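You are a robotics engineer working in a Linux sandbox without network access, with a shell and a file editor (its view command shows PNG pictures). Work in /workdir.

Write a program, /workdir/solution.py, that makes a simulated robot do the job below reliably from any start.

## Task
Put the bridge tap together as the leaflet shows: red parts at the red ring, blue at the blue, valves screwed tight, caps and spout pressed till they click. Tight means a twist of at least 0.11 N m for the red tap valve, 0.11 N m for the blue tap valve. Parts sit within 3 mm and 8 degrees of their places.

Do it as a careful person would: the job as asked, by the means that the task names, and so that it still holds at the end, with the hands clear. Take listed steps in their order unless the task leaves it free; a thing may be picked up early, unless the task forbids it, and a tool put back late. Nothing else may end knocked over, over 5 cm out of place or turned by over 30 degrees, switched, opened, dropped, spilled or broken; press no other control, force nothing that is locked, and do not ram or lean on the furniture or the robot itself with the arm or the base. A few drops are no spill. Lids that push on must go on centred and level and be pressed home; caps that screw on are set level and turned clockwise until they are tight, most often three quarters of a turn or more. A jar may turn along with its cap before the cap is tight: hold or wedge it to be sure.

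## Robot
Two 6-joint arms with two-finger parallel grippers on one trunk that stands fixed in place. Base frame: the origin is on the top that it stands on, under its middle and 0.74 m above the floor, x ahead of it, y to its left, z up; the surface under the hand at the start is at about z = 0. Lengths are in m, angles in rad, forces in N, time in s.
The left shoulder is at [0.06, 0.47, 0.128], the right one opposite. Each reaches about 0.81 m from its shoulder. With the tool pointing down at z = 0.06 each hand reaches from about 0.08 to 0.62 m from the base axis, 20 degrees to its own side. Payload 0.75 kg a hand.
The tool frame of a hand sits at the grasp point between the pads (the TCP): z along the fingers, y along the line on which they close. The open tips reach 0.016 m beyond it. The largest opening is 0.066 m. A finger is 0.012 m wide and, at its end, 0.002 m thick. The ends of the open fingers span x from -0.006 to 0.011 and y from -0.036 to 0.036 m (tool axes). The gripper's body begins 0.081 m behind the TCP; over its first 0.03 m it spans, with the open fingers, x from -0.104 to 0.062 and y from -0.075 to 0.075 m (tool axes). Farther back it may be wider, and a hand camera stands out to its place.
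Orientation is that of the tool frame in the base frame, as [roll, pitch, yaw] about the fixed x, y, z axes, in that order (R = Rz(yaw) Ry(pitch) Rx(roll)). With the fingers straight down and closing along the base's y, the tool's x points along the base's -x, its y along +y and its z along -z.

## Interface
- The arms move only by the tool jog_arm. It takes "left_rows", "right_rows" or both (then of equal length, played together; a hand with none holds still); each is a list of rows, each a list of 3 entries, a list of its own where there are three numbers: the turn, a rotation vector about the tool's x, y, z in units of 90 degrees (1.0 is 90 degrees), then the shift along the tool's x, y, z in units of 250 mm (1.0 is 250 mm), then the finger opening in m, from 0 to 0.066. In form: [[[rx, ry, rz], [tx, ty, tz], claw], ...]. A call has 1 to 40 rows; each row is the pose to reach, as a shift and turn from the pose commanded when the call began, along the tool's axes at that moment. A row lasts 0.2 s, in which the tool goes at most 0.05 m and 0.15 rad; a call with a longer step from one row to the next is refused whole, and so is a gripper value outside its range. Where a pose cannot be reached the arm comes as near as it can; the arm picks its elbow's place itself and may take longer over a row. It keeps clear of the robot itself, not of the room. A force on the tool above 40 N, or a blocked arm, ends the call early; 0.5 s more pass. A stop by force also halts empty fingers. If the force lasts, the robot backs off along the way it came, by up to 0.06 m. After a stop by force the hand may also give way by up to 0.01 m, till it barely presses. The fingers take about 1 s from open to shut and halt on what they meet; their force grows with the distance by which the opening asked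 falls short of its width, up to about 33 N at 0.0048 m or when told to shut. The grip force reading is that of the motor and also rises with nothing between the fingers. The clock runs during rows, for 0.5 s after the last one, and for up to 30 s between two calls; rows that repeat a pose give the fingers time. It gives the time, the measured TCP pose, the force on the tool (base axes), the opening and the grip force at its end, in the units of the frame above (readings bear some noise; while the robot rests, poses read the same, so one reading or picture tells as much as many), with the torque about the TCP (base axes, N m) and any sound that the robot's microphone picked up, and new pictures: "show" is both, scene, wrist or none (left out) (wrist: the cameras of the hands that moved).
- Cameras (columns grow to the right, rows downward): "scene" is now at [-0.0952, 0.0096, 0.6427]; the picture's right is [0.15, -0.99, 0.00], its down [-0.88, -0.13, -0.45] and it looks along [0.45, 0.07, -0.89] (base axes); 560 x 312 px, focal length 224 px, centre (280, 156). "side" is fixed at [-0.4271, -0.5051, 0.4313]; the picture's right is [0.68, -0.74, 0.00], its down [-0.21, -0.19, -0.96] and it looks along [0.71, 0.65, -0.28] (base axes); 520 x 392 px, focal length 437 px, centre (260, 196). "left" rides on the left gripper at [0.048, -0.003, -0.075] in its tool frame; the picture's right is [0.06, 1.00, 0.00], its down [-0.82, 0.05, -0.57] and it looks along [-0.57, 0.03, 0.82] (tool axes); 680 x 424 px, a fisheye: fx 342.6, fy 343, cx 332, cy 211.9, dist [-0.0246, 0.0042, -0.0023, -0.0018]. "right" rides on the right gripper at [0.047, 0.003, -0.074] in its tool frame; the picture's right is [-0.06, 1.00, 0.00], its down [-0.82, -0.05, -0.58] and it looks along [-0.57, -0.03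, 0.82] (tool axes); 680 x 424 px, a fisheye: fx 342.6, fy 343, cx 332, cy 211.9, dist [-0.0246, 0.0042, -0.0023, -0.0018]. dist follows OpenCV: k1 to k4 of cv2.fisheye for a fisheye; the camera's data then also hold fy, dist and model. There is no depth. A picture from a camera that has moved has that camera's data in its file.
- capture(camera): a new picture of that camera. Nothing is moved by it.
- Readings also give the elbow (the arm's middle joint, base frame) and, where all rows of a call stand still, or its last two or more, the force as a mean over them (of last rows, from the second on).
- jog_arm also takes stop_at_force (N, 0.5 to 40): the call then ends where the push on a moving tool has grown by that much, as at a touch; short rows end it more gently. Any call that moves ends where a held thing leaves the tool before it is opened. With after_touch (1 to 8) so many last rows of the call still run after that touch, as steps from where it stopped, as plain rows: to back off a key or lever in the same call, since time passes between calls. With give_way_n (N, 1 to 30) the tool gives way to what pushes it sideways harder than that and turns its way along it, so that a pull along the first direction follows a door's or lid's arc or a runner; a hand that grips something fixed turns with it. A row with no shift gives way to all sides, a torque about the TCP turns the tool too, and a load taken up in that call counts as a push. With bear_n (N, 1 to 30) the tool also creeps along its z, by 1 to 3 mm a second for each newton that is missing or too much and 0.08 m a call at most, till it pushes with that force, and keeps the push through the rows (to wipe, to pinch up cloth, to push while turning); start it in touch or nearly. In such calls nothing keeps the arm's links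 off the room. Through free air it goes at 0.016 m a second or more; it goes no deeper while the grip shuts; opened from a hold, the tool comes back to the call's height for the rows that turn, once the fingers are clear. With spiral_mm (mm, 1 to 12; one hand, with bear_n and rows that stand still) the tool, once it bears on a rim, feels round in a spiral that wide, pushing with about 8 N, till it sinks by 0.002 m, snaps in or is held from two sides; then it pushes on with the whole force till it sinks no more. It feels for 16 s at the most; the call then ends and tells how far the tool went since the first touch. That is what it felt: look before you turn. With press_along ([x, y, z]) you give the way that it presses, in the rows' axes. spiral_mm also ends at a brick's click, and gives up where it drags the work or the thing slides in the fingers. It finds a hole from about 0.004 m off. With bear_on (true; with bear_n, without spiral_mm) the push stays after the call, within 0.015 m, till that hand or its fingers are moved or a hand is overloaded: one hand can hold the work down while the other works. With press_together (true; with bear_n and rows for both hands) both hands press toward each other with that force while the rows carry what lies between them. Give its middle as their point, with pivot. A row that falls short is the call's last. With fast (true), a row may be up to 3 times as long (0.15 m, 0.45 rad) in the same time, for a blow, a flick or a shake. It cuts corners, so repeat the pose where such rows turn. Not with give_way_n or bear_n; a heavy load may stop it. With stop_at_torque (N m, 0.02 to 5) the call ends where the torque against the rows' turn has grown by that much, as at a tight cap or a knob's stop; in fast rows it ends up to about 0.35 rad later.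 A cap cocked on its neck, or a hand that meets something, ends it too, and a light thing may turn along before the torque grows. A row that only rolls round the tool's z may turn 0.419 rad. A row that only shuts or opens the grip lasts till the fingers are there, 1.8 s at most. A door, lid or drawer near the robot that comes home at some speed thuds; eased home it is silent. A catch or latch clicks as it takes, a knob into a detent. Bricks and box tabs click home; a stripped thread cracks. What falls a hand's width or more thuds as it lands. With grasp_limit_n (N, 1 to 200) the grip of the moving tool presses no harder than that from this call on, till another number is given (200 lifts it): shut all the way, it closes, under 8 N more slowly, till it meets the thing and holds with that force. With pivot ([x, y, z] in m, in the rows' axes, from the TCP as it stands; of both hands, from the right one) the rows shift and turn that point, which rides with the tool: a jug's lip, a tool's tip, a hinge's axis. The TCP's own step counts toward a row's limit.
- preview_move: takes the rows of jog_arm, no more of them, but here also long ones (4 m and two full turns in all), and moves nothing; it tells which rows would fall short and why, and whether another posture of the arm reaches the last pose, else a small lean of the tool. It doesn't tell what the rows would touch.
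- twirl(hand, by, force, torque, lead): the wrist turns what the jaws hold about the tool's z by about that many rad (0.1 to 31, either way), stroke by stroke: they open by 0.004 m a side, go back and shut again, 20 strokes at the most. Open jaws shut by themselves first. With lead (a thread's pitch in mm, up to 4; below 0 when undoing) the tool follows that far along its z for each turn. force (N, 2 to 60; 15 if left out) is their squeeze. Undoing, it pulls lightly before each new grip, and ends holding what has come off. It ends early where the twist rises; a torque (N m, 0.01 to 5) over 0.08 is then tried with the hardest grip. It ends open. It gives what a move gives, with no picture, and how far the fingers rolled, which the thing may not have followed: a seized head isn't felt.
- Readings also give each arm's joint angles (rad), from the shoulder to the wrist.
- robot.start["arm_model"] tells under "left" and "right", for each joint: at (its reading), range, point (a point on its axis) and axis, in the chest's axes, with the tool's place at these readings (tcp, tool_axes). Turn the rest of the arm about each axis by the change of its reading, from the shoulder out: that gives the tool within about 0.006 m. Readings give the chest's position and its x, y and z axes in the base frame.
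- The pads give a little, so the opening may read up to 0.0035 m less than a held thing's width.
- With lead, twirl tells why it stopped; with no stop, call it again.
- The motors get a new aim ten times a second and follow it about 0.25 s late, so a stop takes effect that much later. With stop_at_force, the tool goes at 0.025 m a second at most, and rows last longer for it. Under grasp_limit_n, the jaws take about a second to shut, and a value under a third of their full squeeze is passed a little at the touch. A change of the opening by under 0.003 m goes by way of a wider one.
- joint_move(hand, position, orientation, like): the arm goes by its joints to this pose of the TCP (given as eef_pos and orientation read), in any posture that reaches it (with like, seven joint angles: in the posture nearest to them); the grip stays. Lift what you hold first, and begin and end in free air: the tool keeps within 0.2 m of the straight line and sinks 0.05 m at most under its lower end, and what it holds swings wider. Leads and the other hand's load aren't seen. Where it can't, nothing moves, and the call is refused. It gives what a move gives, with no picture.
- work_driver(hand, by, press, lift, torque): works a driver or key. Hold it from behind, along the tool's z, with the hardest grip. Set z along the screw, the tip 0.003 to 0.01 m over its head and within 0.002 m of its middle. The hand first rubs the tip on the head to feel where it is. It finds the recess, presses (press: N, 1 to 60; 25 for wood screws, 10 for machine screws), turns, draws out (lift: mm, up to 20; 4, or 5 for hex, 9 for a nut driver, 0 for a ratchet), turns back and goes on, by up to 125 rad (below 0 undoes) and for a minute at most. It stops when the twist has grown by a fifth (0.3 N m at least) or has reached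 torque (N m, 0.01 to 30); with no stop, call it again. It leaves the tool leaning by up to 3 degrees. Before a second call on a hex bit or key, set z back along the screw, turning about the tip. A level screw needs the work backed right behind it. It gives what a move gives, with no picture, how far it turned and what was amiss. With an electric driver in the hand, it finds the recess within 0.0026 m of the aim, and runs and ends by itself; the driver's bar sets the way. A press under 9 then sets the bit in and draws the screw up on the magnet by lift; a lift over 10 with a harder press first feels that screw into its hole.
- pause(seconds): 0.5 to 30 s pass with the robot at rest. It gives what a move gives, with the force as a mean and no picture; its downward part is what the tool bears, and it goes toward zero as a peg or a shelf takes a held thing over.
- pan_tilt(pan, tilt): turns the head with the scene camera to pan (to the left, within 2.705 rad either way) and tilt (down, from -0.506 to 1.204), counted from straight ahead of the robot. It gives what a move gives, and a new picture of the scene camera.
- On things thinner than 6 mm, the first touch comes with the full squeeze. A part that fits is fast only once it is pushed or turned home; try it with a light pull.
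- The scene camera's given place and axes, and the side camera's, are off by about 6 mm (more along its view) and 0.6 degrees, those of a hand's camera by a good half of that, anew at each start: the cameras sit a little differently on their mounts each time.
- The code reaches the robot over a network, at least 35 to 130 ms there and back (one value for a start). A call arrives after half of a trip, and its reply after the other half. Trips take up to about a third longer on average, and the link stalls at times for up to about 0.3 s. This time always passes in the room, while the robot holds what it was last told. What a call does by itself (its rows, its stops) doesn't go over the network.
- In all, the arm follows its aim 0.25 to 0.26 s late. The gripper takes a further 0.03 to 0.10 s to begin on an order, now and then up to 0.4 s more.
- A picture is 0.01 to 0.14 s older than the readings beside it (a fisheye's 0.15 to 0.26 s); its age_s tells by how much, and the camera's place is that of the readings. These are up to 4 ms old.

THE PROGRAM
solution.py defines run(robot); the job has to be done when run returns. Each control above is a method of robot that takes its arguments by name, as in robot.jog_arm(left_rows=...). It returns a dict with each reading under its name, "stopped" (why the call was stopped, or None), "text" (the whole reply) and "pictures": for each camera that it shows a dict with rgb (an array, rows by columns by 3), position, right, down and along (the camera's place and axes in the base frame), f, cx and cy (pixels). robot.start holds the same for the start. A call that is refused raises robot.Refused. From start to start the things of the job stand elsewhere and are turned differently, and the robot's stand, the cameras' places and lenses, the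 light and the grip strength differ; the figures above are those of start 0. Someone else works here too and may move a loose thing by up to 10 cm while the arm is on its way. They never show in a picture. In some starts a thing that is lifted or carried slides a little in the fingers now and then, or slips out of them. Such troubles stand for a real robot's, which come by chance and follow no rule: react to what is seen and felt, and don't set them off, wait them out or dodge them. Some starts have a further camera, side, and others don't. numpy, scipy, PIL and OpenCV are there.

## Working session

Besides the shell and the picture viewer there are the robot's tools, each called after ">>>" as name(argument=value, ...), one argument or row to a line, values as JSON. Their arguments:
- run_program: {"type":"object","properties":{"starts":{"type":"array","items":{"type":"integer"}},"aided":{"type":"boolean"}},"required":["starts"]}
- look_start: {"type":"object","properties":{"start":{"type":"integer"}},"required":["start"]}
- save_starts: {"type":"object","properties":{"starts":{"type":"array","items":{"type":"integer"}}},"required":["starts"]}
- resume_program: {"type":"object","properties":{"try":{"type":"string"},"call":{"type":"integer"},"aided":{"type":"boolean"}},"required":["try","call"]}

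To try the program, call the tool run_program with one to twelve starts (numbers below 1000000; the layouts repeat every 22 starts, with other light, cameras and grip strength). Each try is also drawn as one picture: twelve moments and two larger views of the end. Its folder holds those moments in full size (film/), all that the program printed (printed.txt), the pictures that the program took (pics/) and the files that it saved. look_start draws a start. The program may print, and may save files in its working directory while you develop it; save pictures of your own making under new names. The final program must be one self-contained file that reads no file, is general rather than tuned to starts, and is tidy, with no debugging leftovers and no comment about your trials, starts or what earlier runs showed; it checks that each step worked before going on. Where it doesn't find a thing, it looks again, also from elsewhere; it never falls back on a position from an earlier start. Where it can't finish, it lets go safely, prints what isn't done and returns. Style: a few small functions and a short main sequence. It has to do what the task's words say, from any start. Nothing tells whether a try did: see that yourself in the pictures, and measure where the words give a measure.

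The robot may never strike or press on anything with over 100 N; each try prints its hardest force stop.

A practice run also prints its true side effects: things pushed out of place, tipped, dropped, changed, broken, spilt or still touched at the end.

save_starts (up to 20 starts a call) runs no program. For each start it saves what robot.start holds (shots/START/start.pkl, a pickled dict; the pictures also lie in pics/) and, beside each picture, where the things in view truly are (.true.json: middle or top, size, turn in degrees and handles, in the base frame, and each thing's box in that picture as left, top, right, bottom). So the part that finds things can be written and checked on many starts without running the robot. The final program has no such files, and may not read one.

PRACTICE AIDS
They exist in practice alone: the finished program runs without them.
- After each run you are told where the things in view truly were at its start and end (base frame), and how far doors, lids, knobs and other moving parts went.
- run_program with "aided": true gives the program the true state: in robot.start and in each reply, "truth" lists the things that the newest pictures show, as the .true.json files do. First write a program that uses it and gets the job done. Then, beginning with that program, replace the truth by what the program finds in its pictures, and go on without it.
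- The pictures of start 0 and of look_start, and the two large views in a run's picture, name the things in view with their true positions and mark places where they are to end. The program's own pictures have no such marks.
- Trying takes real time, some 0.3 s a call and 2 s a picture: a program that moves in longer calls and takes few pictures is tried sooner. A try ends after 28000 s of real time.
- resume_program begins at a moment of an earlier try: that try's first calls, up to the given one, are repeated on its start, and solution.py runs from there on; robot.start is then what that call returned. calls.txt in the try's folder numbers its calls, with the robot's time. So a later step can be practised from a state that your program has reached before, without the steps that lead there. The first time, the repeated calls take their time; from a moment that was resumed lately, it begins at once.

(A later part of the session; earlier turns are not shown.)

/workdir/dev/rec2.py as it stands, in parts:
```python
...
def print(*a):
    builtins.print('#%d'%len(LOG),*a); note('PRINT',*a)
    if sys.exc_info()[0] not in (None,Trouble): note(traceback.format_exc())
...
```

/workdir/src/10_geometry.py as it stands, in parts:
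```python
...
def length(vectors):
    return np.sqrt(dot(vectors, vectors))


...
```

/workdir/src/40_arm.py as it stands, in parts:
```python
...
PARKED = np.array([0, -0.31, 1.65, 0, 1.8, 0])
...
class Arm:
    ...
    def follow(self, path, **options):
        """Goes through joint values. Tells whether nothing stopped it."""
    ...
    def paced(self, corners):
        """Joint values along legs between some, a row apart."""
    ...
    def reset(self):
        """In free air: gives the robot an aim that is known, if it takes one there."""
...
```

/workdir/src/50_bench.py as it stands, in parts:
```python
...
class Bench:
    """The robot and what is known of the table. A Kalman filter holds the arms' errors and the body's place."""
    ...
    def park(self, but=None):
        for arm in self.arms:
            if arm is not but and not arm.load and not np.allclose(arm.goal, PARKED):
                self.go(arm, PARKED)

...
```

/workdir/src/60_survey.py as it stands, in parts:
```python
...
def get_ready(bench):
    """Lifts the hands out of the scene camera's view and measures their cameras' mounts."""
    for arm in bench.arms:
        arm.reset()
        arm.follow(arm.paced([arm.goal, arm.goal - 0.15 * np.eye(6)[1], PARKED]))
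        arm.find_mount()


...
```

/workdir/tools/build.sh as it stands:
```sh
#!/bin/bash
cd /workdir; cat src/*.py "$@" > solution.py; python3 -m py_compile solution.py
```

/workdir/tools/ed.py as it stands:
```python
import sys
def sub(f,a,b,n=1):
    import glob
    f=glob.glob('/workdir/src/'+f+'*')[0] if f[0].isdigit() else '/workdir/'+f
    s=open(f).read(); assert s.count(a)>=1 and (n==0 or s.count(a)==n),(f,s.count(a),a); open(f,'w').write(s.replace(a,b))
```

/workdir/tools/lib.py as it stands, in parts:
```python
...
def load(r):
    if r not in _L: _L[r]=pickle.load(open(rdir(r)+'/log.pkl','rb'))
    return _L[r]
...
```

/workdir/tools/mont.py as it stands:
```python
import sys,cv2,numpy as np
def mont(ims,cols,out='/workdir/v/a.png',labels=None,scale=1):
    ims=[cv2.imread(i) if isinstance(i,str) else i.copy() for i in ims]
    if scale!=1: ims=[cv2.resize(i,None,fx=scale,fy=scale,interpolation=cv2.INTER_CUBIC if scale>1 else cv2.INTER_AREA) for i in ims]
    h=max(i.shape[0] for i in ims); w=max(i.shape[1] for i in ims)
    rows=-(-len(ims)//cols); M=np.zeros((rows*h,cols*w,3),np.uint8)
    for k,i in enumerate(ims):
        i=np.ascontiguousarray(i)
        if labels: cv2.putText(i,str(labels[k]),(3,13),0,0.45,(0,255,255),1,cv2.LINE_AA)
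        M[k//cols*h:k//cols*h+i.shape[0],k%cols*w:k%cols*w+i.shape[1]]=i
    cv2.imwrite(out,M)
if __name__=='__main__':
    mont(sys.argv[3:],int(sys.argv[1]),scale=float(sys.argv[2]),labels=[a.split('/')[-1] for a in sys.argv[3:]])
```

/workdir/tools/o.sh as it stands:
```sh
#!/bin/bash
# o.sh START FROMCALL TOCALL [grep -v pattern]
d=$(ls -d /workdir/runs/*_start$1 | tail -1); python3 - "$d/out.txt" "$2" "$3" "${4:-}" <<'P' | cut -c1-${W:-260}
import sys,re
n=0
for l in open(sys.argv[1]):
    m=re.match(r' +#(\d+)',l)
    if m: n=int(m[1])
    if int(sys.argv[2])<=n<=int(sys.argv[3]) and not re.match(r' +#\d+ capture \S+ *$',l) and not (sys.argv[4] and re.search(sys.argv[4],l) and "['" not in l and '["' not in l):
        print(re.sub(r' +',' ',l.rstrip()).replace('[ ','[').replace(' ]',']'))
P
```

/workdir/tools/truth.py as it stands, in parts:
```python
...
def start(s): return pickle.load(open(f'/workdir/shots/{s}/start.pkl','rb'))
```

>>> run_program(
  starts=[177,179,181,182],
  aided=true,
)

```text
start 177: the program ran to its end; ended at 1428 s after 630 calls; force stops 0; side effects: none; picture: runs/053_start177/film.png
truly, at the start (base frame, m): bridge tap body middle [0.284, -0.045, 0.047], turned -171.0 degrees; valve shroud middle [0.19, 0.162, 0.022], turned 102.0 degrees; cross head middle [0.143, 0.286, 0.01], turned 166.0 degrees; valve shroud middle [0.314, 0.445, 0.013], turned 138.0 degrees; cross head middle [0.486, 0.315, 0.011], turned 35.0 degrees; red tap valve middle [0.329, 0.217, 0.05], turned -141.0 degrees; red index cap middle [0.291, -0.3, 0.017], turned -66.0 degrees; blue tap valve middle [0.331, 0.158, 0.05], turned -176.0 degrees; blue index cap middle [0.422, -0.313, 0.017], turned -176.0 degrees; swan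 neck spout middle [0.332, -0.372, 0.102], turned -102.0 degrees; bridge tap parts board middle [0.299, -0.324, 0.05], turned -102.0 degrees; bridge tap parts board middle [0.325, 0.275, 0.021], turned -90.0 degrees; bridge tap leaflet middle [0.623, -0.093, 0.133], turned -88.0 degrees
truly, at the end (base frame, m): bridge tap body middle [0.283, -0.049, 0.047], turned -172.0 degrees; valve shroud middle [0.209, -0.061, 0.099], turned 96.0 degrees; cross head middle [0.209, -0.061, 0.122], turned 98.0 degrees; valve shroud middle [0.358, -0.039, 0.099], turned 28.0 degrees; cross head middle [0.358, -0.038, 0.122], turned -82.0 degrees; red tap valve middle [0.358, -0.038, 0.099], turned -120.0 degrees; red index cap middle [0.358, -0.038, 0.14], turned 62.0 degrees; blue tap valve middle [0.209, -0.06, 0.099], turned -156.0 degrees; blue index cap middle [0.209, -0.06, 0.14], turned 160.0 degrees; swan neck spout middle [0.332, -0.372, 0.102], turned -102.0 degrees; bridge tap parts board middle [0.299, -0.324, 0.05], turned -102.0 degrees; bridge tap parts board middle [0.325, 0.275, 0.021], turned -90.0 degrees; brown spares box left lid wing middle [0.439, -0.709, 0.002], turned to 0.0 degrees (shut 90.0, open 0.0); brown spares box tuck flap middle [0.56, -0.618, 0.002], turned to -0.0 degrees (shut 90.0, open 0.0)
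truly, parts that move: brown spares box left lid wing turns from 90 (shut) to 0 (open) degrees: 0 at the start, 0 to 0 on the way, 0 at the end; brown spares box tuck flap turns from 90 (shut) to 0 (open) degrees: -0 at the start, -0 to -0 on the way, -0 at the end; brown spares box lid turns from 90 (shut) to 0 (open) degrees: -0 at the start, -0 to -0 on the way, -0 at the end
#175 Trouble: the valve has left the fingers.
#209 Trouble: the valve is not seen on the tap.
#413 Trouble: the shroud has left the fingers.
#463 Trouble: the cross head has left the fingers.
#509 Trouble: the cross head can't be put on as it is held.
#514 Trouble: the cross head has left the fingers.
#575 Trouble: the cap has left the fingers.

start 179: the program ran to its end; ended at 1775 s after 692 calls; force stops 1, the hardest at 40 N; side effects: none; picture: runs/053_start179/film.png
truly, at the start (base frame, m): bridge tap body middle [0.274, 0.048, 0.047], turned -2.0 degrees; valve shroud middle [0.411, 0.17, 0.013], turned 93.0 degrees; cross head middle [0.332, 0.358, 0.019], turned -30.0 degrees; valve shroud middle [0.299, 0.179, 0.013], turned 154.0 degrees; cross head middle [0.137, 0.203, 0.01], turned 50.0 degrees; red tap valve middle [0.501, 0.413, 0.041], turned 144.0 degrees; red index cap middle [0.168, -0.145, 0.017], turned -165.0 degrees; blue tap valve middle [0.372, 0.276, 0.053], turned -99.0 degrees; blue index cap middle [0.467, -0.109, 0.008], turned 167.0 degrees; swan neck spout middle [0.292, -0.262, 0.102], turned -84.0 degrees; bridge tap parts board middle [0.246, -0.227, 0.05], turned -84.0 degrees; bridge tap leaflet middle [0.623, 0.064, 0.133], turned -93.0 degrees; bridge tap parts board middle [0.325, 0.375, 0.021], turned -90.0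 degrees
truly, at the end (base frame, m): bridge tap body middle [0.275, 0.047, 0.047], turned -2.0 degrees; valve shroud middle [0.2, 0.05, 0.099], turned 99.0 degrees; cross head middle [0.35, 0.044, 0.122], turned 178.0 degrees; valve shroud middle [0.349, 0.043, 0.099], turned 153.0 degrees; cross head middle [0.199, 0.051, 0.122], turned -92.0 degrees; red tap valve middle [0.2, 0.05, 0.099], turned 42.0 degrees; red index cap middle [0.2, 0.05, 0.14], turned 177.0 degrees; blue tap valve middle [0.349, 0.044, 0.099], turned -72.0 degrees; blue index cap middle [0.349, 0.044, 0.14], turned -152.0 degrees; swan neck spout middle [0.292, -0.262, 0.102], turned -84.0 degrees; bridge tap parts board middle [0.325, 0.375, 0.021], turned -90.0 degrees; brown spares box left lid wing middle [0.439, -0.609, 0.002], turned to 0.0 degrees (shut 90.0, open 0.0); bridge tap parts board middle [0.246, -0.227, 0.05], turned -84.0 degrees; brown spares box tuck flap middle [0.56, -0.518, 0.002], turned to -0.0 degrees (shut 90.0, open 0.0); brown spares box left back ear middle [0.425, -0.708, 0.002], turned to 0.0 degrees (shut 90.0, open 0.0); brown spares box lid middle [0.56, -0.611, 0.002], turned to -0.0 degrees (shut 90.0, open 0.0)
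truly, parts that move: brown spares box left lid wing turns from 90 (shut) to 0 (open) degrees: 0 at the start, 0 to 0 on the way, 0 at the end; brown spares box tuck flap turns from 90 (shut) to 0 (open) degrees: -0 at the start, -0 to -0 on the way, -0 at the end; brown spares box left back ear turns from 90 (shut) to 0 (open) degrees: 0 at the start, 0 to 0 on the way, 0 at the end; brown spares box lid turns from 90 (shut) to 0 (open) degrees: -0 at the start, -0 to -0 on the way, -0 at the end; brown spares box back wall turns from 90 (shut) to 0 (open) degrees: -0 at the start, -0 to -0 on the way, -0 at the end; brown spares box right lid wing turns from 90 (shut) to 0 (open) degrees: 0 at the start, 0 to 0 on the way, 0 at the end
#170 Trouble: the valve has left the fingers.
#343 Trouble: the shroud has left the fingers.
#403 Trouble: the cross head is no longer where it was.
#442 Trouble: the cross head has left the fingers.
#511 Trouble: the cross head has left the fingers.
#608 Trouble: the cap has left the fingers.

start 181: the program ran to its end; ended at 1952 s after 852 calls; force stops 0; side effects: none; picture: runs/053_start181/film.png
truly, at the start (base frame, m): bridge tap body middle [0.256, -0.034, 0.047], turned -94.0 degrees; valve shroud middle [0.332, 0.195, 0.022], turned 139.0 degrees; cross head middle [0.318, 0.396, 0.019], turned -94.0 degrees; valve shroud middle [0.236, 0.358, 0.022], turned 162.0 degrees; cross head middle [0.236, 0.16, 0.019], turned 71.0 degrees; red tap valve middle [0.497, 0.277, 0.041], turned 138.0 degrees; red index cap middle [0.208, -0.213, 0.017], turned -41.0 degrees; blue tap valve middle [0.442, 0.105, 0.041], turned 167.0 degrees; blue index cap middle [0.437, -0.159, 0.008], turned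 86.0 degrees; swan neck spout middle [0.329, -0.394, 0.102], turned -98.0 degrees; bridge tap parts board middle [0.325, 0.275, 0.021], turned -90.0 degrees; bridge tap leaflet middle [0.596, -0.037, 0.133], turned -87.0 degrees; bridge tap parts board middle [0.293, -0.348, 0.05], turned -98.0 degrees
truly, at the end (base frame, m): bridge tap body middle [0.257, -0.035, 0.047], turned -94.0 degrees; valve shroud middle [0.252, -0.11, 0.099], turned 98.0 degrees; cross head middle [0.252, -0.109, 0.122], turned 176.0 degrees; valve shroud middle [0.262, 0.041, 0.099], turned 118.0 degrees; cross head middle [0.262, 0.04, 0.122], turned 86.0 degrees; red tap valve middle [0.262, 0.04, 0.099], turned 40.0 degrees; red index cap middle [0.262, 0.04, 0.14], turned -45.0 degrees; blue tap valve middle [0.251, -0.11, 0.099], turned 113.0 degrees; blue index cap middle [0.251, -0.11, 0.14], turned 66.0 degrees; swan neck spout middle [0.329, -0.394, 0.102], turned -98.0 degrees; bridge tap parts board middle [0.293, -0.348, 0.05], turned -98.0 degrees; bridge tap parts board middle [0.325, 0.275, 0.021], turned -90.0 degrees; brown spares box left lid wing middle [0.439, -0.709, 0.002], turned to 0.0 degrees (shut 90.0, open 0.0); brown spares box tuck flap middle [0.56, -0.618, 0.002], turned to -0.0 degrees (shut 90.0, open 0.0); brown spares box lid middle [0.56, -0.711, 0.002], turned to -0.0 degrees (shut 90.0, open 0.0)
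truly, parts that move: brown spares box left lid wing turns from 90 (shut) to 0 (open) degrees: 0 at the start, 0 to 0 on the way, 0 at the end; brown spares box tuck flap turns from 90 (shut) to 0 (open) degrees: -0 at the start, -0 to -0 on the way, -0 at the end; brown spares box lid turns from 90 (shut) to 0 (open) degrees: -0 at the start, -0 to -0 on the way, -0 at the end
#262 Trouble: the valve has left the fingers.
#444 Trouble: the shroud has left the fingers.
#568 Trouble: the shroud does not sit right in the fingers.
#656 Trouble: the cross head has left the fingers.
#729 Trouble: the cross head has left the fingers.
#797 Trouble: the cap has left the fingers.

start 182: the program ran to its end; ended at 1281 s after 529 calls; force stops 0; side effects: none; picture: runs/053_start182/film.png
truly, at the start (base frame, m): bridge tap body middle [0.285, -0.012, 0.047], turned -93.0 degrees; valve shroud middle [0.443, 0.097, 0.013], turned 113.0 degrees; cross head middle [0.195, 0.269, 0.019], turned -68.0 degrees; valve shroud middle [0.104, 0.119, 0.013], turned 103.0 degrees; cross head middle [0.366, 0.447, 0.014], turned -129.0 degrees; red tap valve middle [0.379, 0.354, 0.054], turned -88.0 degrees; red index cap middle [0.267, -0.35, 0.017], turned 161.0 degrees; blue tap valve middle [0.434, 0.322, 0.05], turned -33.0 degrees; blue index cap middle [0.43, -0.307, 0.017], turned 5.0 degrees; swan neck spout middle [0.324, -0.399, 0.102], turned -97.0 degrees; bridge tap parts board middle [0.301, 0.306, 0.021], turned -88.0 degrees; bridge tap leaflet middle [0.599, -0.103, 0.133], turned -92.0 degrees; bridge tap parts board middle [0.287, -0.355, 0.05], turned -97.0 degrees
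truly, at the end (base frame, m): bridge tap body middle [0.284, -0.013, 0.047], turned -93.0 degrees; valve shroud middle [0.288, 0.061, 0.099], turned 113.0 degrees; cross head middle [0.28, -0.087, 0.122], turned 178.0 degrees; valve shroud middle [0.28, -0.087, 0.099], turned 84.0 degrees; cross head middle [0.287, 0.062, 0.122], turned 177.0 degrees; red tap valve middle [0.288, 0.062, 0.099], turned 132.0 degrees; red index cap middle [0.288, 0.062, 0.14], turned -36.0 degrees; blue tap valve middle [0.28, -0.088, 0.099], turned 38.0 degrees; blue index cap middle [0.28, -0.088, 0.14], turned 5.0 degrees; swan neck spout middle [0.324, -0.399, 0.102], turned -97.0 degrees; bridge tap parts board middle [0.287, -0.355, 0.05], turned -97.0 degrees; bridge tap parts board middle [0.301, 0.306, 0.021], turned -88.0 degrees; brown spares box left lid wing middle [0.439, -0.709, 0.002], turned to 0.0 degrees (shut 90.0, open 0.0); brown spares box tuck flap middle [0.56, -0.618, 0.002], turned to -0.0 degrees (shut 90.0, open 0.0)
truly, parts that move: brown spares box left lid wing turns from 90 (shut) to 0 (open) degrees: 0 at the start, 0 to 0 on the way, 0 at the end; brown spares box tuck flap turns from 90 (shut) to 0 (open) degrees: -0 at the start, -0 to -0 on the way, -0 at the end; brown spares box lid turns from 90 (shut) to 0 (open) degrees: -0 at the start, -0 to -0 on the way, -0 at the end; brown spares box left back ear turns from 90 (shut) to 0 (open) degrees: 0 at the start, 0 to 0 on the way, 0 at the end
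#170 Trouble: the valve has left the fingers.
#317 Trouble: the shroud has left the fingers.
#367 Trouble: the cross head has left the fingers.
#419 Trouble: the cross head has left the fingers.
#473 Trouble: the cap has left the fingers.
```

```bash
cd /workdir; n=$(grep -i -E "force|blocked" runs/053_start179/out.txt | grep -oE '#[0-9]+' | head -1 | tr -d '#'); echo $n; W=210 tools/o.sh 179 $((n-12)) $((n+2)); echo; W=200 tools/o.sh 177 500 509 '^ +#'
```

```text
5
 #1 t1 joint l 0 [287.9 205.7 288.5] lag [-0.3 0.3 0.1] F [0.1 -1.2 0.5] Tz 0.0 w65.9
 #2 t4 l 11 [317. 470. 303.7] lag [-0.6 0. 2.9] F [7.8 -0.6 4.7] Tz 0.02 w65.9
 fit find_mount tap L1 q0.87 [-1.2 2.3 1.2] lean 0.2@107 yaw 0.2 chg [-1.2 2.3 1.2] [-0.2 -0.1 0.2]
 #4 t5 joint r 0 [350.2 -35.7 232.] lag [-0.9 -1. 4.6] F [-1.5 -1.6 0.8] Tz 0.0 w65.9
 #5 t7 r 17 [395.7 -114.7 310.8] lag [78.1 355.3 10.] F [13.8 15.6 18.7] Tz 0.04 w65.9 ['stopped in row 7 (right hand): the force on the tool passed its limit at 40 N (the readings are from after the stop); the
 fit find_mount tap R1 q0.84 [4.2 1.2 -9.2] lean 0.3@-68 yaw -0.1 chg [4.2 1.2 -9.2] [0.3 0.1 -0.1]
== install blue valve @6
== survey
 #7 t8 joint r 0 [396.1 -114.1 310.3] lag [0.4 0.6 -0.5] F [2.8 2.6 1.5] Tz -0.06 w65.9

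 fit views_of_tap tap L59 q0.48 [280.6 -48.6 0.4] lean 0.3@-175 yaw -171.2 chg [-0.7 0.2 0.] [0.2 -0.2 -0.4]
 fit views_of_tap tap L59 q0.49 [280.6 -48.4 0.8] lean 0.4@172 yaw -171.1 chg [-0.9 0.2 0.3] [0.2 -0.3 -0.2]
 fit views_of_tap tap L60 q0.59 [280.6 -47.5 0.8] lean 0.2@-127 yaw -170.8 chg [-0.3 0.4 0.6] [0.2 -0. 0.3]
 fit views_of_tap tap L60 q0.54 [280.6 -47.5 0.8] lean 0.1@-176 yaw -171.1 chg [-0.7 0.8 0.7] [0.1 -0.1 -0.1]
 fit measure HEAD L59 L60 q0.46 [75.2 0.5 114.] lean 0.5@138 yaw 134.7 chg [0.3 -0.5 1.8] [-0. 0.5 0.4] TRUE d[-0.3 1. 2.] yaw 98.0 tilt 0 z 0.112
 fit measure HEAD L59 L60 q0.47 [75.2 1. 113.7] lean 0.4@-137 yaw 134.5 chg [0.5 -0.8 1.5] [-0.4 0. 0.3] TRUE d[-0.3 0.6 1.7] yaw 98.0 tilt 0 z 0.112
== install red cross head @501
 PLAN cost 9.6 left False cpu 0
== take_hold left cross head [477.1 306.7 10.2] lean 31.0@1 yaw -2.3 grasp z23 az0 tilt20
 fit take_hold HEAD L61 q0.40 [475.8 307.1 8.2] lean 31.0@1 yaw -2.0 chg [-1.3 0.4 -2.] [-0. 0. 0.2] TRUE d[-5.1 3.2 2.8] yaw 47.0 tilt 32 z -0.016
 fit look_at_load HEAD L62 q0.49 [477.4 305.4 51.3] lean 22.8@2 yaw -1.0 chg [0.9 -0.1 -1.9] [-0.1 -8.3 -0.7] TRUE d[-3.8 1.5 3.6] yaw 45.0 tilt 23 z 0.032
 fit look_at_load HEAD L62 q0.53 [477.6 305.5 51.4] lean 21.9@1 yaw -1.0 chg [0.9 -0.1 -2.1] [-0.6 -9.2 -0.6] TRUE d[-3.7 1.6 3.7] yaw 45.0 tilt 23 z 0.032
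 fit look_at_load HEAD L62 q0.52 [477.6 305.4 51.3] lean 22.0@2 yaw -1.0 chg [4.3 -0.4 -11.3] [-0.3 -9.1 -0.6] TRUE d[-3.7 1.5 3.5] yaw 45.0 tilt 23 z 0.032
 fit look_at_load HEAD L62 q0.47 [477.7 305.4 50.5] lean 22.3@2 yaw -1.3 chg [7.3 -0.6 -20.] [-0.1 -8.8 -0.4] TRUE d[-3.5 1.5 2.8] yaw 45.0 tilt 23 z 0.032
 fit look_at_load HEAD L62 q0.35 [485.3 305.6 69.2] lean 153.9@179 yaw 171.7 chg [1. -0.2 -1.4] [0.5 -4.9 5.9] TRUE d[-4.1 1.7 3.3] yaw 45.0 tilt 23 z 0.032
PRINT Trouble: the cross head can't be put on as it is held.
== recover
== set_down
== DROP cross head
```

```bash
cd /workdir; grep '#5 ' runs/053_start179/out.txt | cut -c100-; cd runs/053_start179/pics; ls | grep png | head -7 | tr '\n' ' '; python3 ../../../tools/mont.py 3 0.75 $(ls | grep png | head -7 | grep -v 003_left | head -6); cd /workdir/tools; PYTHONPATH=.:$PYTHONPATH python3 - <<'E'
from lib import *
L=load('053_start179')['log']
for i in (0,4,5,7): print(i,L[i][2]['right_joint angles'],L[i][2]['right_eef_pos'],L[i][2]['right_force'],L[i][2]['time_s'])
R=L[5][1]['right_rows']; P=np.array([r[1] for r in R])*250; print(length(np.diff(np.r_[[[0,0,0]],P],axis=0)).round()); print(np.diff(P,axis=0)[:8].round())
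E
```

```text
opped in row 7 (right hand): the force on the tool passed its limit at 40 N (the readings are from after the stop); the commanded pose is now the measured one']
000_left.png 000_right.png 000_scene.png 000_side.png 003_left.png 007_right.png 010_scene.png 0 [0.981, 0.845, 0.0, 0.225, 0.0, 2.089, 0.977] [0.3511, -0.0347, 0.2274] [0.7, 1.9, 0.4] 0.0
4 [0.981, 0.841, 0.0, 0.213, 0.0, 2.096, 0.977] [0.3502, -0.0357, 0.232] [-1.5, -1.6, 0.8] 4.9
5 [0.813, 0.745, 0.0, 0.089, 0.0, 2.211, 0.799] [0.3957, -0.1147, 0.3108] [13.8, 15.6, 18.7] 6.9
7 [0.813, 0.742, 0.0, 0.098, 0.002, 2.204, 0.799] [0.3961, -0.1141, 0.3103] [2.8, 2.6, 1.5] 8.2
[20. 38. 31. 39. 39. 39. 39. 39. 39. 39. 39. 39. 39. 39. 20.  8.  2.]
[[  6.  -9. -37.]
 [ -1. -16. -27.]
 [-21. -31.  -8.]
 [-18. -34.  -7.]
 [-13. -36.  -6.]
 [ -9. -37.  -4.]
 [ -4. -38.  -3.]
 [  1. -39.  -1.]]
```

View /workdir/v/a.png

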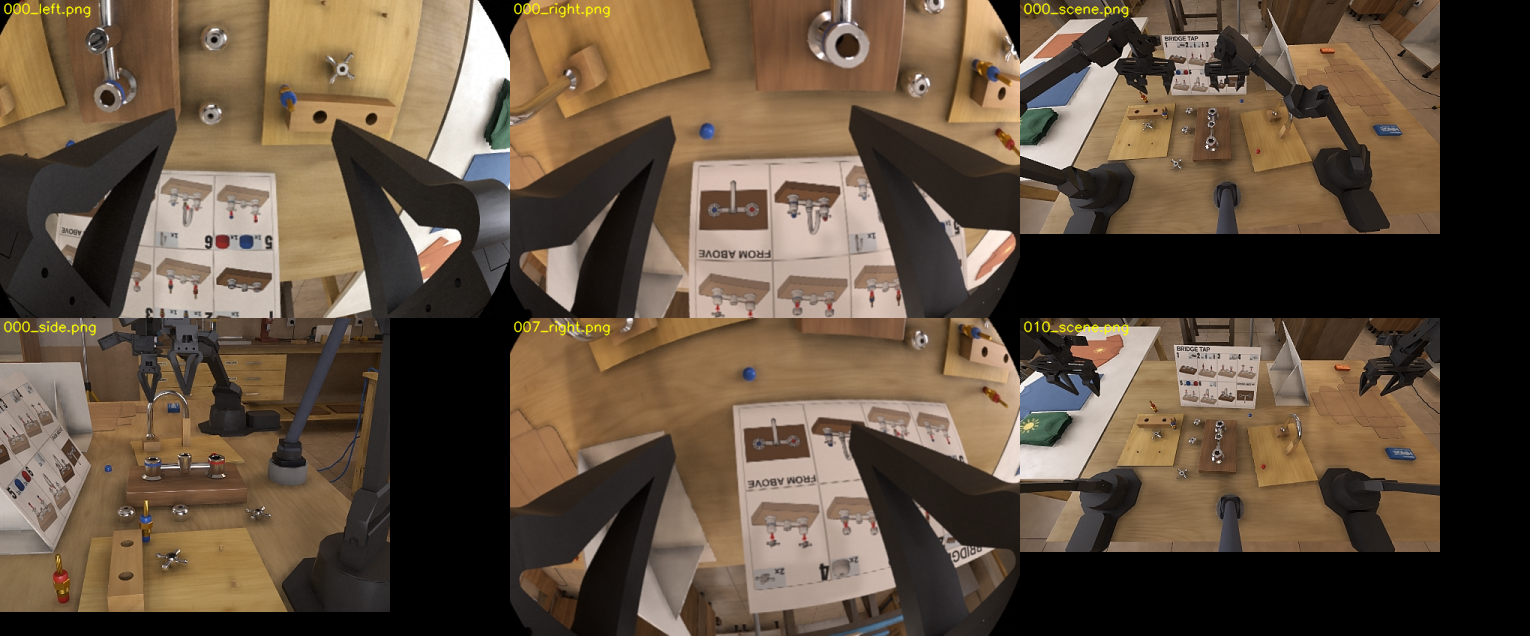

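```bash
cd /workdir/tools; PYTHONPATH=.:$PYTHONPATH python3 - <<'E'
from lib import *
O={}
for f in sorted(glob.glob('/workdir/runs/*/log.pkl')):
    L=pickle.load(open(f,'rb')); L=L['log'] if isinstance(L,dict) else L
    try:
        s=L[0][2]
        if s['time_s']>0: continue
        for h in ('left','right'):
            O[f.split('_start')[-1].split('/')[0]+h[0]]=(s[h+'_joint angles'][3],[l[2][h+'_joint angles'][3] for l in L[1:10] if h+'_joint angles' in l[2]])
    except Exception as e: pass
print(len(O))
for k,v in sorted(O.items(),key=lambda e:e[1][0])[:9]: print(k,v)
print(np.percentile([v[0] for v in O.values()],[5,10,25,50,100]))
print(pickle.load(open('/workdir/shots/175/start.pkl','rb'))['arm_model']['right'])
E
W=260 ./o.sh 179 7 9 | head -5
```

```text
194
179r (0.225, [0.22, 0.215, 0.213, 0.089, 0.098, 1.655, 1.655])
22r (0.278, [0.3, 0.304, 0.305, 0.248, 0.73, 1.644])
102r (0.309, [0.248, 0.237, 0.337, 1.651, 1.653, 1.656])
88r (0.367, [0.384, 0.384, 0.339, 1.648, 1.649, 1.655])
14r (0.412, [0.421, 0.421, 0.422, 0.391, 0.771, 1.644])
132r (0.422, [0.44, 0.44, 0.414, 1.648, 1.649, 1.653])
80r (0.435, [0.438, 0.44, 0.429, 1.644, 1.646, 1.649])
85r (0.459, [0.476, 0.476, 0.468, 1.651, 1.651, 1.655])
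37r (0.501, [0.504, 0.503, 0.503, 0.504, 0.731, 1.649])
[0.53 0.66 1.04 1.25 1.81]
{'at': [0.95644, 0.57212, 0.0, 0.72937, -0.00017, 1.85808, 0.95173], 'range': [[-3.05433, 3.05433], [-1.81514, 1.22173], [0.0, 0.0], [0.03491, 3.10669], [-3.05433, 3.05433], [-1.8326, 2.19911], [-3.05433, 3.05433]], 'point': [[0.06, -0.47, -0.048], [0.06, -0.47, 0.0], [0.06, -0.47, 0.0], [0.1825, -0.2964, 0.22], [0.2936, -0.1388, 0.2732], [0.3492, -0.06, 0.2998], [0.3481, -0.0616, 0.1951]], 'axis': [[0.0, 0.0, 1.0], [-0.8171, 0.5764, 0.0], [0.0, 0.0, 0.0], [-0.8171, 0.5764, 0.0], [0.5557, 0.7877, 0.266], [-0.8171, 0.5765, -0.0002], [-0.0103, -0.015, -0.9998]], 'slides': [False, False, False, False, False, False, False], 'tcp': [0.3472, -0.063, 0.1001], 'tool_axes': [[-0.9999, -0.0037, 0.0095], [-0.0038, 0.9999, -0.0149], [-0.0095, -0.015, -0.9998]]}
 #7 t8 joint r 0 [396.1 -114.1 310.3] lag [0.4 0.6 -0.5] F [2.8 2.6 1.5] Tz -0.06 w65.9
 #8 t12 r 14 [315.1 -470.2 302.2] lag [-2.5 -0.2 1.4] F [8.2 1.3 8.5] Tz -0.01 w65.9
 #9 pan_tilt S1
```

```bash
cd /workdir/tools; export PYTHONPATH=.:$PYTHONPATH OMP_NUM_THREADS=1; python3 - <<'E'
from ed import sub
sub('60','''        arm.follow(arm.paced([arm.goal, arm.goal - 0.15 * np.eye(6)[1], PARKED]))
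''','''        fold = max(0.9 - arm.goal[2], 0)  # a stretched arm is bent at once, or its elbow may give the wrong way
        arm.follow(arm.paced([arm.goal, arm.goal + (0, -0.15 - fold / 2, fold, 0, -fold / 2, 0), PARKED]))
''')
E
cd ..; cat > dev/x35.py <<'E'
def main(robot):
    b=Bench(robot); get_ready(b); b.park(); print([l[2]['right_joint angles'][3] for l in LOG if 'right_joint angles' in l[2]])
E
tools/build.sh dev/rec2.py dev/x35.py
```

```text
(no output)
```

>>> run_program(
  starts=[179],
  aided=true,
)

```text
start 179: the program ran to its end; ended at 12 s after 8 calls; force stops 1, the hardest at 40 N; side effects: none; picture: runs/054_start179/film.png
truly, at the start (base frame, m): bridge tap body middle [0.274, 0.048, 0.047], turned -2.0 degrees; valve shroud middle [0.411, 0.17, 0.013], turned 93.0 degrees; cross head middle [0.332, 0.358, 0.019], turned -30.0 degrees; valve shroud middle [0.299, 0.179, 0.013], turned 154.0 degrees; cross head middle [0.137, 0.203, 0.01], turned 50.0 degrees; red tap valve middle [0.501, 0.413, 0.041], turned 144.0 degrees; red index cap middle [0.168, -0.145, 0.017], turned -165.0 degrees; blue tap valve middle [0.372, 0.276, 0.053], turned -99.0 degrees; blue index cap middle [0.467, -0.109, 0.008], turned 167.0 degrees; swan neck spout middle [0.292, -0.262, 0.102], turned -84.0 degrees; bridge tap parts board middle [0.246, -0.227, 0.05], turned -84.0 degrees; bridge tap leaflet middle [0.623, 0.064, 0.133], turned -93.0 degrees; bridge tap parts board middle [0.325, 0.375, 0.021], turned -90.0 degrees
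truly, at the end (base frame, m): bridge tap body middle [0.274, 0.048, 0.047], turned -2.0 degrees; valve shroud middle [0.411, 0.17, 0.013], turned 93.0 degrees; cross head middle [0.332, 0.358, 0.019], turned -30.0 degrees; valve shroud middle [0.299, 0.179, 0.013], turned 154.0 degrees; cross head middle [0.137, 0.203, 0.01], turned 50.0 degrees; red tap valve middle [0.501, 0.413, 0.041], turned 144.0 degrees; red index cap middle [0.168, -0.145, 0.017], turned -165.0 degrees; blue tap valve middle [0.372, 0.276, 0.053], turned -99.0 degrees; blue index cap middle [0.467, -0.109, 0.008], turned 167.0 degrees; swan neck spout middle [0.292, -0.262, 0.102], turned -84.0 degrees; bridge tap parts board middle [0.325, 0.375, 0.021], turned -90.0 degrees; brown spares box left lid wing middle [0.439, -0.609, 0.002], turned to 0.0 degrees (shut 90.0, open 0.0); bridge tap parts board middle [0.246, -0.227, 0.05], turned -84.0 degrees; brown spares box tuck flap middle [0.56, -0.518, 0.002], turned to -0.0 degrees (shut 90.0, open 0.0); brown spares box left back ear middle [0.425, -0.708, 0.002], turned to 0.0 degrees (shut 90.0, open 0.0); brown spares box lid middle [0.56, -0.611, 0.002], turned to -0.0 degrees (shut 90.0, open 0.0)
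truly, parts that move: brown spares box left lid wing turns from 90 (shut) to 0 (open) degrees: 0 at the start, 0 to 0 on the way, 0 at the end; brown spares box tuck flap turns from 90 (shut) to 0 (open) degrees: -0 at the start, -0 to -0 on the way, -0 at the end; brown spares box left back ear turns from 90 (shut) to 0 (open) degrees: 0 at the start, 0 to 0 on the way, 0 at the end; brown spares box lid turns from 90 (shut) to 0 (open) degrees: -0 at the start, -0 to -0 on the way, -0 at the end
#9 [0.225, 0.22, 0.215, 0.213, 0.094, 0.152, 1.651]
```

```bash
cd /workdir/tools; export PYTHONPATH=.:$PYTHONPATH OMP_NUM_THREADS=1; python3 - <<'E'
from ed import sub
sub('60','''        arm.reset()
        fold = max(0.9 - arm.goal[2], 0)  # a stretched arm is bent at once, or its elbow may give the wrong way
        arm.follow(arm.paced([arm.goal, arm.goal + (0, -0.15 - fold / 2, fold, 0, -fold / 2, 0), PARKED]))
''','''        fold = max(0.8 - arm.goal[2], 0)  # a stretched arm is bent by its joints, or its elbow may give the wrong way
        arm.reset((0, -0.55 * fold, fold, 0, -0.45 * fold, 0))
        arm.follow(arm.paced([arm.goal, arm.goal - 0.15 * np.eye(6)[1], PARKED]))
''')
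sub('40','''    def reset(self):
        """In free air: gives the robot an aim that is known, if it takes one there."""
        self.goal, self.slack, self.trim = self.joints, np.zeros(3), np.zeros(3)
''','''    def reset(self, step=0):
        """In free air: gives the robot an aim that is known, a step of the joints away, if it takes one there."""
        self.goal, self.slack, self.trim = self.joints + step, np.zeros(3), np.zeros(3)
''')
E
cd ..; tools/build.sh dev/rec2.py dev/x35.py
```

```text
(no output)
```

>>> run_program(
  starts=[179,102],
  aided=true,
)

```text
start 179: the program ran to its end; ended at 10 s after 6 calls; force stops 0; side effects: none; picture: runs/055_start179/film.png
truly, at the start (base frame, m): bridge tap body middle [0.274, 0.048, 0.047], turned -2.0 degrees; valve shroud middle [0.411, 0.17, 0.013], turned 93.0 degrees; cross head middle [0.332, 0.358, 0.019], turned -30.0 degrees; valve shroud middle [0.299, 0.179, 0.013], turned 154.0 degrees; cross head middle [0.137, 0.203, 0.01], turned 50.0 degrees; red tap valve middle [0.501, 0.413, 0.041], turned 144.0 degrees; red index cap middle [0.168, -0.145, 0.017], turned -165.0 degrees; blue tap valve middle [0.372, 0.276, 0.053], turned -99.0 degrees; blue index cap middle [0.467, -0.109, 0.008], turned 167.0 degrees; swan neck spout middle [0.292, -0.262, 0.102], turned -84.0 degrees; bridge tap parts board middle [0.246, -0.227, 0.05], turned -84.0 degrees; bridge tap leaflet middle [0.623, 0.064, 0.133], turned -93.0 degrees; bridge tap parts board middle [0.325, 0.375, 0.021], turned -90.0 degrees
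truly, at the end (base frame, m): bridge tap body middle [0.274, 0.048, 0.047], turned -2.0 degrees; valve shroud middle [0.411, 0.17, 0.013], turned 93.0 degrees; cross head middle [0.332, 0.358, 0.019], turned -30.0 degrees; valve shroud middle [0.299, 0.179, 0.013], turned 154.0 degrees; cross head middle [0.137, 0.203, 0.01], turned 50.0 degrees; red tap valve middle [0.501, 0.413, 0.041], turned 144.0 degrees; red index cap middle [0.168, -0.145, 0.017], turned -165.0 degrees; blue tap valve middle [0.372, 0.276, 0.053], turned -99.0 degrees; blue index cap middle [0.467, -0.109, 0.008], turned 167.0 degrees; swan neck spout middle [0.292, -0.262, 0.102], turned -84.0 degrees; bridge tap parts board middle [0.325, 0.375, 0.021], turned -90.0 degrees; brown spares box left lid wing middle [0.439, -0.609, 0.002], turned to 0.0 degrees (shut 90.0, open 0.0); bridge tap parts board middle [0.246, -0.227, 0.05], turned -84.0 degrees; brown spares box tuck flap middle [0.56, -0.518, 0.002], turned to -0.0 degrees (shut 90.0, open 0.0); brown spares box left back ear middle [0.425, -0.708, 0.002], turned to 0.0 degrees (shut 90.0, open 0.0); brown spares box lid middle [0.56, -0.611, 0.002], turned to -0.0 degrees (shut 90.0, open 0.0)
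truly, parts that move: brown spares box left lid wing turns from 90 (shut) to 0 (open) degrees: 0 at the start, 0 to 0 on the way, 0 at the end; brown spares box tuck flap turns from 90 (shut) to 0 (open) degrees: -0 at the start, -0 to -0 on the way, -0 at the end; brown spares box left back ear turns from 90 (shut) to 0 (open) degrees: 0 at the start, 0 to 0 on the way, 0 at the end; brown spares box lid turns from 90 (shut) to 0 (open) degrees: -0 at the start, -0 to -0 on the way, -0 at the end
#7 [0.225, 0.22, 0.215, 0.777, 1.653]

start 102: the program ran to its end; ended at 9 s after 6 calls; force stops 0; side effects: none; picture: runs/055_start102/film.png
truly, at the start (base frame, m): bridge tap body middle [0.236, 0.09, 0.047], turned 173.0 degrees; valve shroud middle [0.287, 0.503, 0.022], turned 86.0 degrees; cross head middle [0.35, 0.361, 0.019], turned 3.0 degrees; valve shroud middle [0.42, 0.243, 0.013], turned 146.0 degrees; cross head middle [0.536, 0.536, 0.01], turned 14.0 degrees; red tap valve middle [0.339, 0.482, 0.05], turned 101.0 degrees; red index cap middle [0.252, -0.151, 0.017], turned 104.0 degrees; blue tap valve middle [0.443, 0.39, 0.05], turned -94.0 degrees; blue index cap middle [0.277, -0.108, 0.017], turned -153.0 degrees; swan neck spout middle [0.308, -0.231, 0.102], turned -88.0 degrees; bridge tap parts board middle [0.265, -0.193, 0.05], turned -88.0 degrees; bridge tap parts board middle [0.325, 0.425, 0.021], turned -90.0 degrees; bridge tap leaflet middle [0.619, 0.069, 0.133], turned -80.0 degrees
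truly, at the end (base frame, m): bridge tap body middle [0.236, 0.09, 0.047], turned 173.0 degrees; valve shroud middle [0.287, 0.503, 0.022], turned 86.0 degrees; cross head middle [0.35, 0.361, 0.019], turned 3.0 degrees; valve shroud middle [0.42, 0.243, 0.013], turned 146.0 degrees; cross head middle [0.536, 0.536, 0.01], turned 14.0 degrees; red tap valve middle [0.339, 0.482, 0.05], turned 101.0 degrees; red index cap middle [0.252, -0.151, 0.017], turned 104.0 degrees; blue tap valve middle [0.443, 0.39, 0.05], turned -94.0 degrees; blue index cap middle [0.277, -0.108, 0.017], turned -153.0 degrees; swan neck spout middle [0.308, -0.231, 0.102], turned -88.0 degrees; bridge tap parts board middle [0.325, 0.425, 0.021], turned -90.0 degrees; brown spares box left lid wing middle [0.439, -0.559, 0.002], turned to 0.0 degrees (shut 90.0, open 0.0); brown spares box left back ear middle [0.425, -0.658, 0.002], turned to 0.0 degrees (shut 90.0, open 0.0); brown spares box tuck flap middle [0.56, -0.468, 0.002], turned to -0.0 degrees (shut 90.0, open 0.0); brown spares box lid middle [0.56, -0.561, 0.002], turned to -0.0 degrees (shut 90.0, open 0.0); blue hinge carton middle [0.23, -0.73, 0.01], turned 86.0 degrees
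truly, parts that move: brown spares box left lid wing turns from 90 (shut) to 0 (open) degrees: 0 at the start, 0 to 0 on the way, 0 at the end; brown spares box left back ear turns from 90 (shut) to 0 (open) degrees: 0 at the start, 0 to 0 on the way, 0 at the end; brown spares box tuck flap turns from 90 (shut) to 0 (open) degrees: -0 at the start, -0 to -0 on the way, -0 at the end; brown spares box lid turns from 90 (shut) to 0 (open) degrees: -0 at the start, -0 to -0 on the way, -0 at the end
#7 [0.309, 0.248, 0.237, 0.775, 1.649]
```

```bash
cd /workdir; tools/build.sh; cat src/*.py | cmp - solution.py && echo same; awk 'length>120' solution.py; wc -l solution.py; head -32 solution.py; grep -n -iE 'open\(|pickle|truth|debug|todo' solution.py
```

```text
same
1655 solution.py
"""Puts the bridge tap together in the leaflet's order: valves, shrouds, cross heads, caps, spout.

Things are found by fitting their outlines to the pictures: roughly in the scene camera's, then closely in the hands'.
Looks at the tap's body from several sides also tell how far the arms' readings are off. Each part is gripped, sighted
together with its seat, lowered on by feel, made fast and then measured where it sits. After any trouble the hands are
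freed, the bench is looked over again and the step is repeated. The main sequence is run, at the end.
"""
import contextlib
import dataclasses
import functools
import itertools
import re

import cv2
import numpy as np
from scipy import ndimage
from scipy.spatial import KDTree
from scipy.spatial.transform import Rotation

MM = 1e-3
DEG = np.pi / 180
UP = np.array([0.0, 0.0, 1.0])


class Trouble(Exception):
    """A step did not work out."""


# ---------------------------------------------------------------- poses (4 x 4 matrices)

def frame(place=(0, 0, 0), turn=(0, 0, 0)):
    """The pose with this origin and rotation vector; takes stacks as well."""
```

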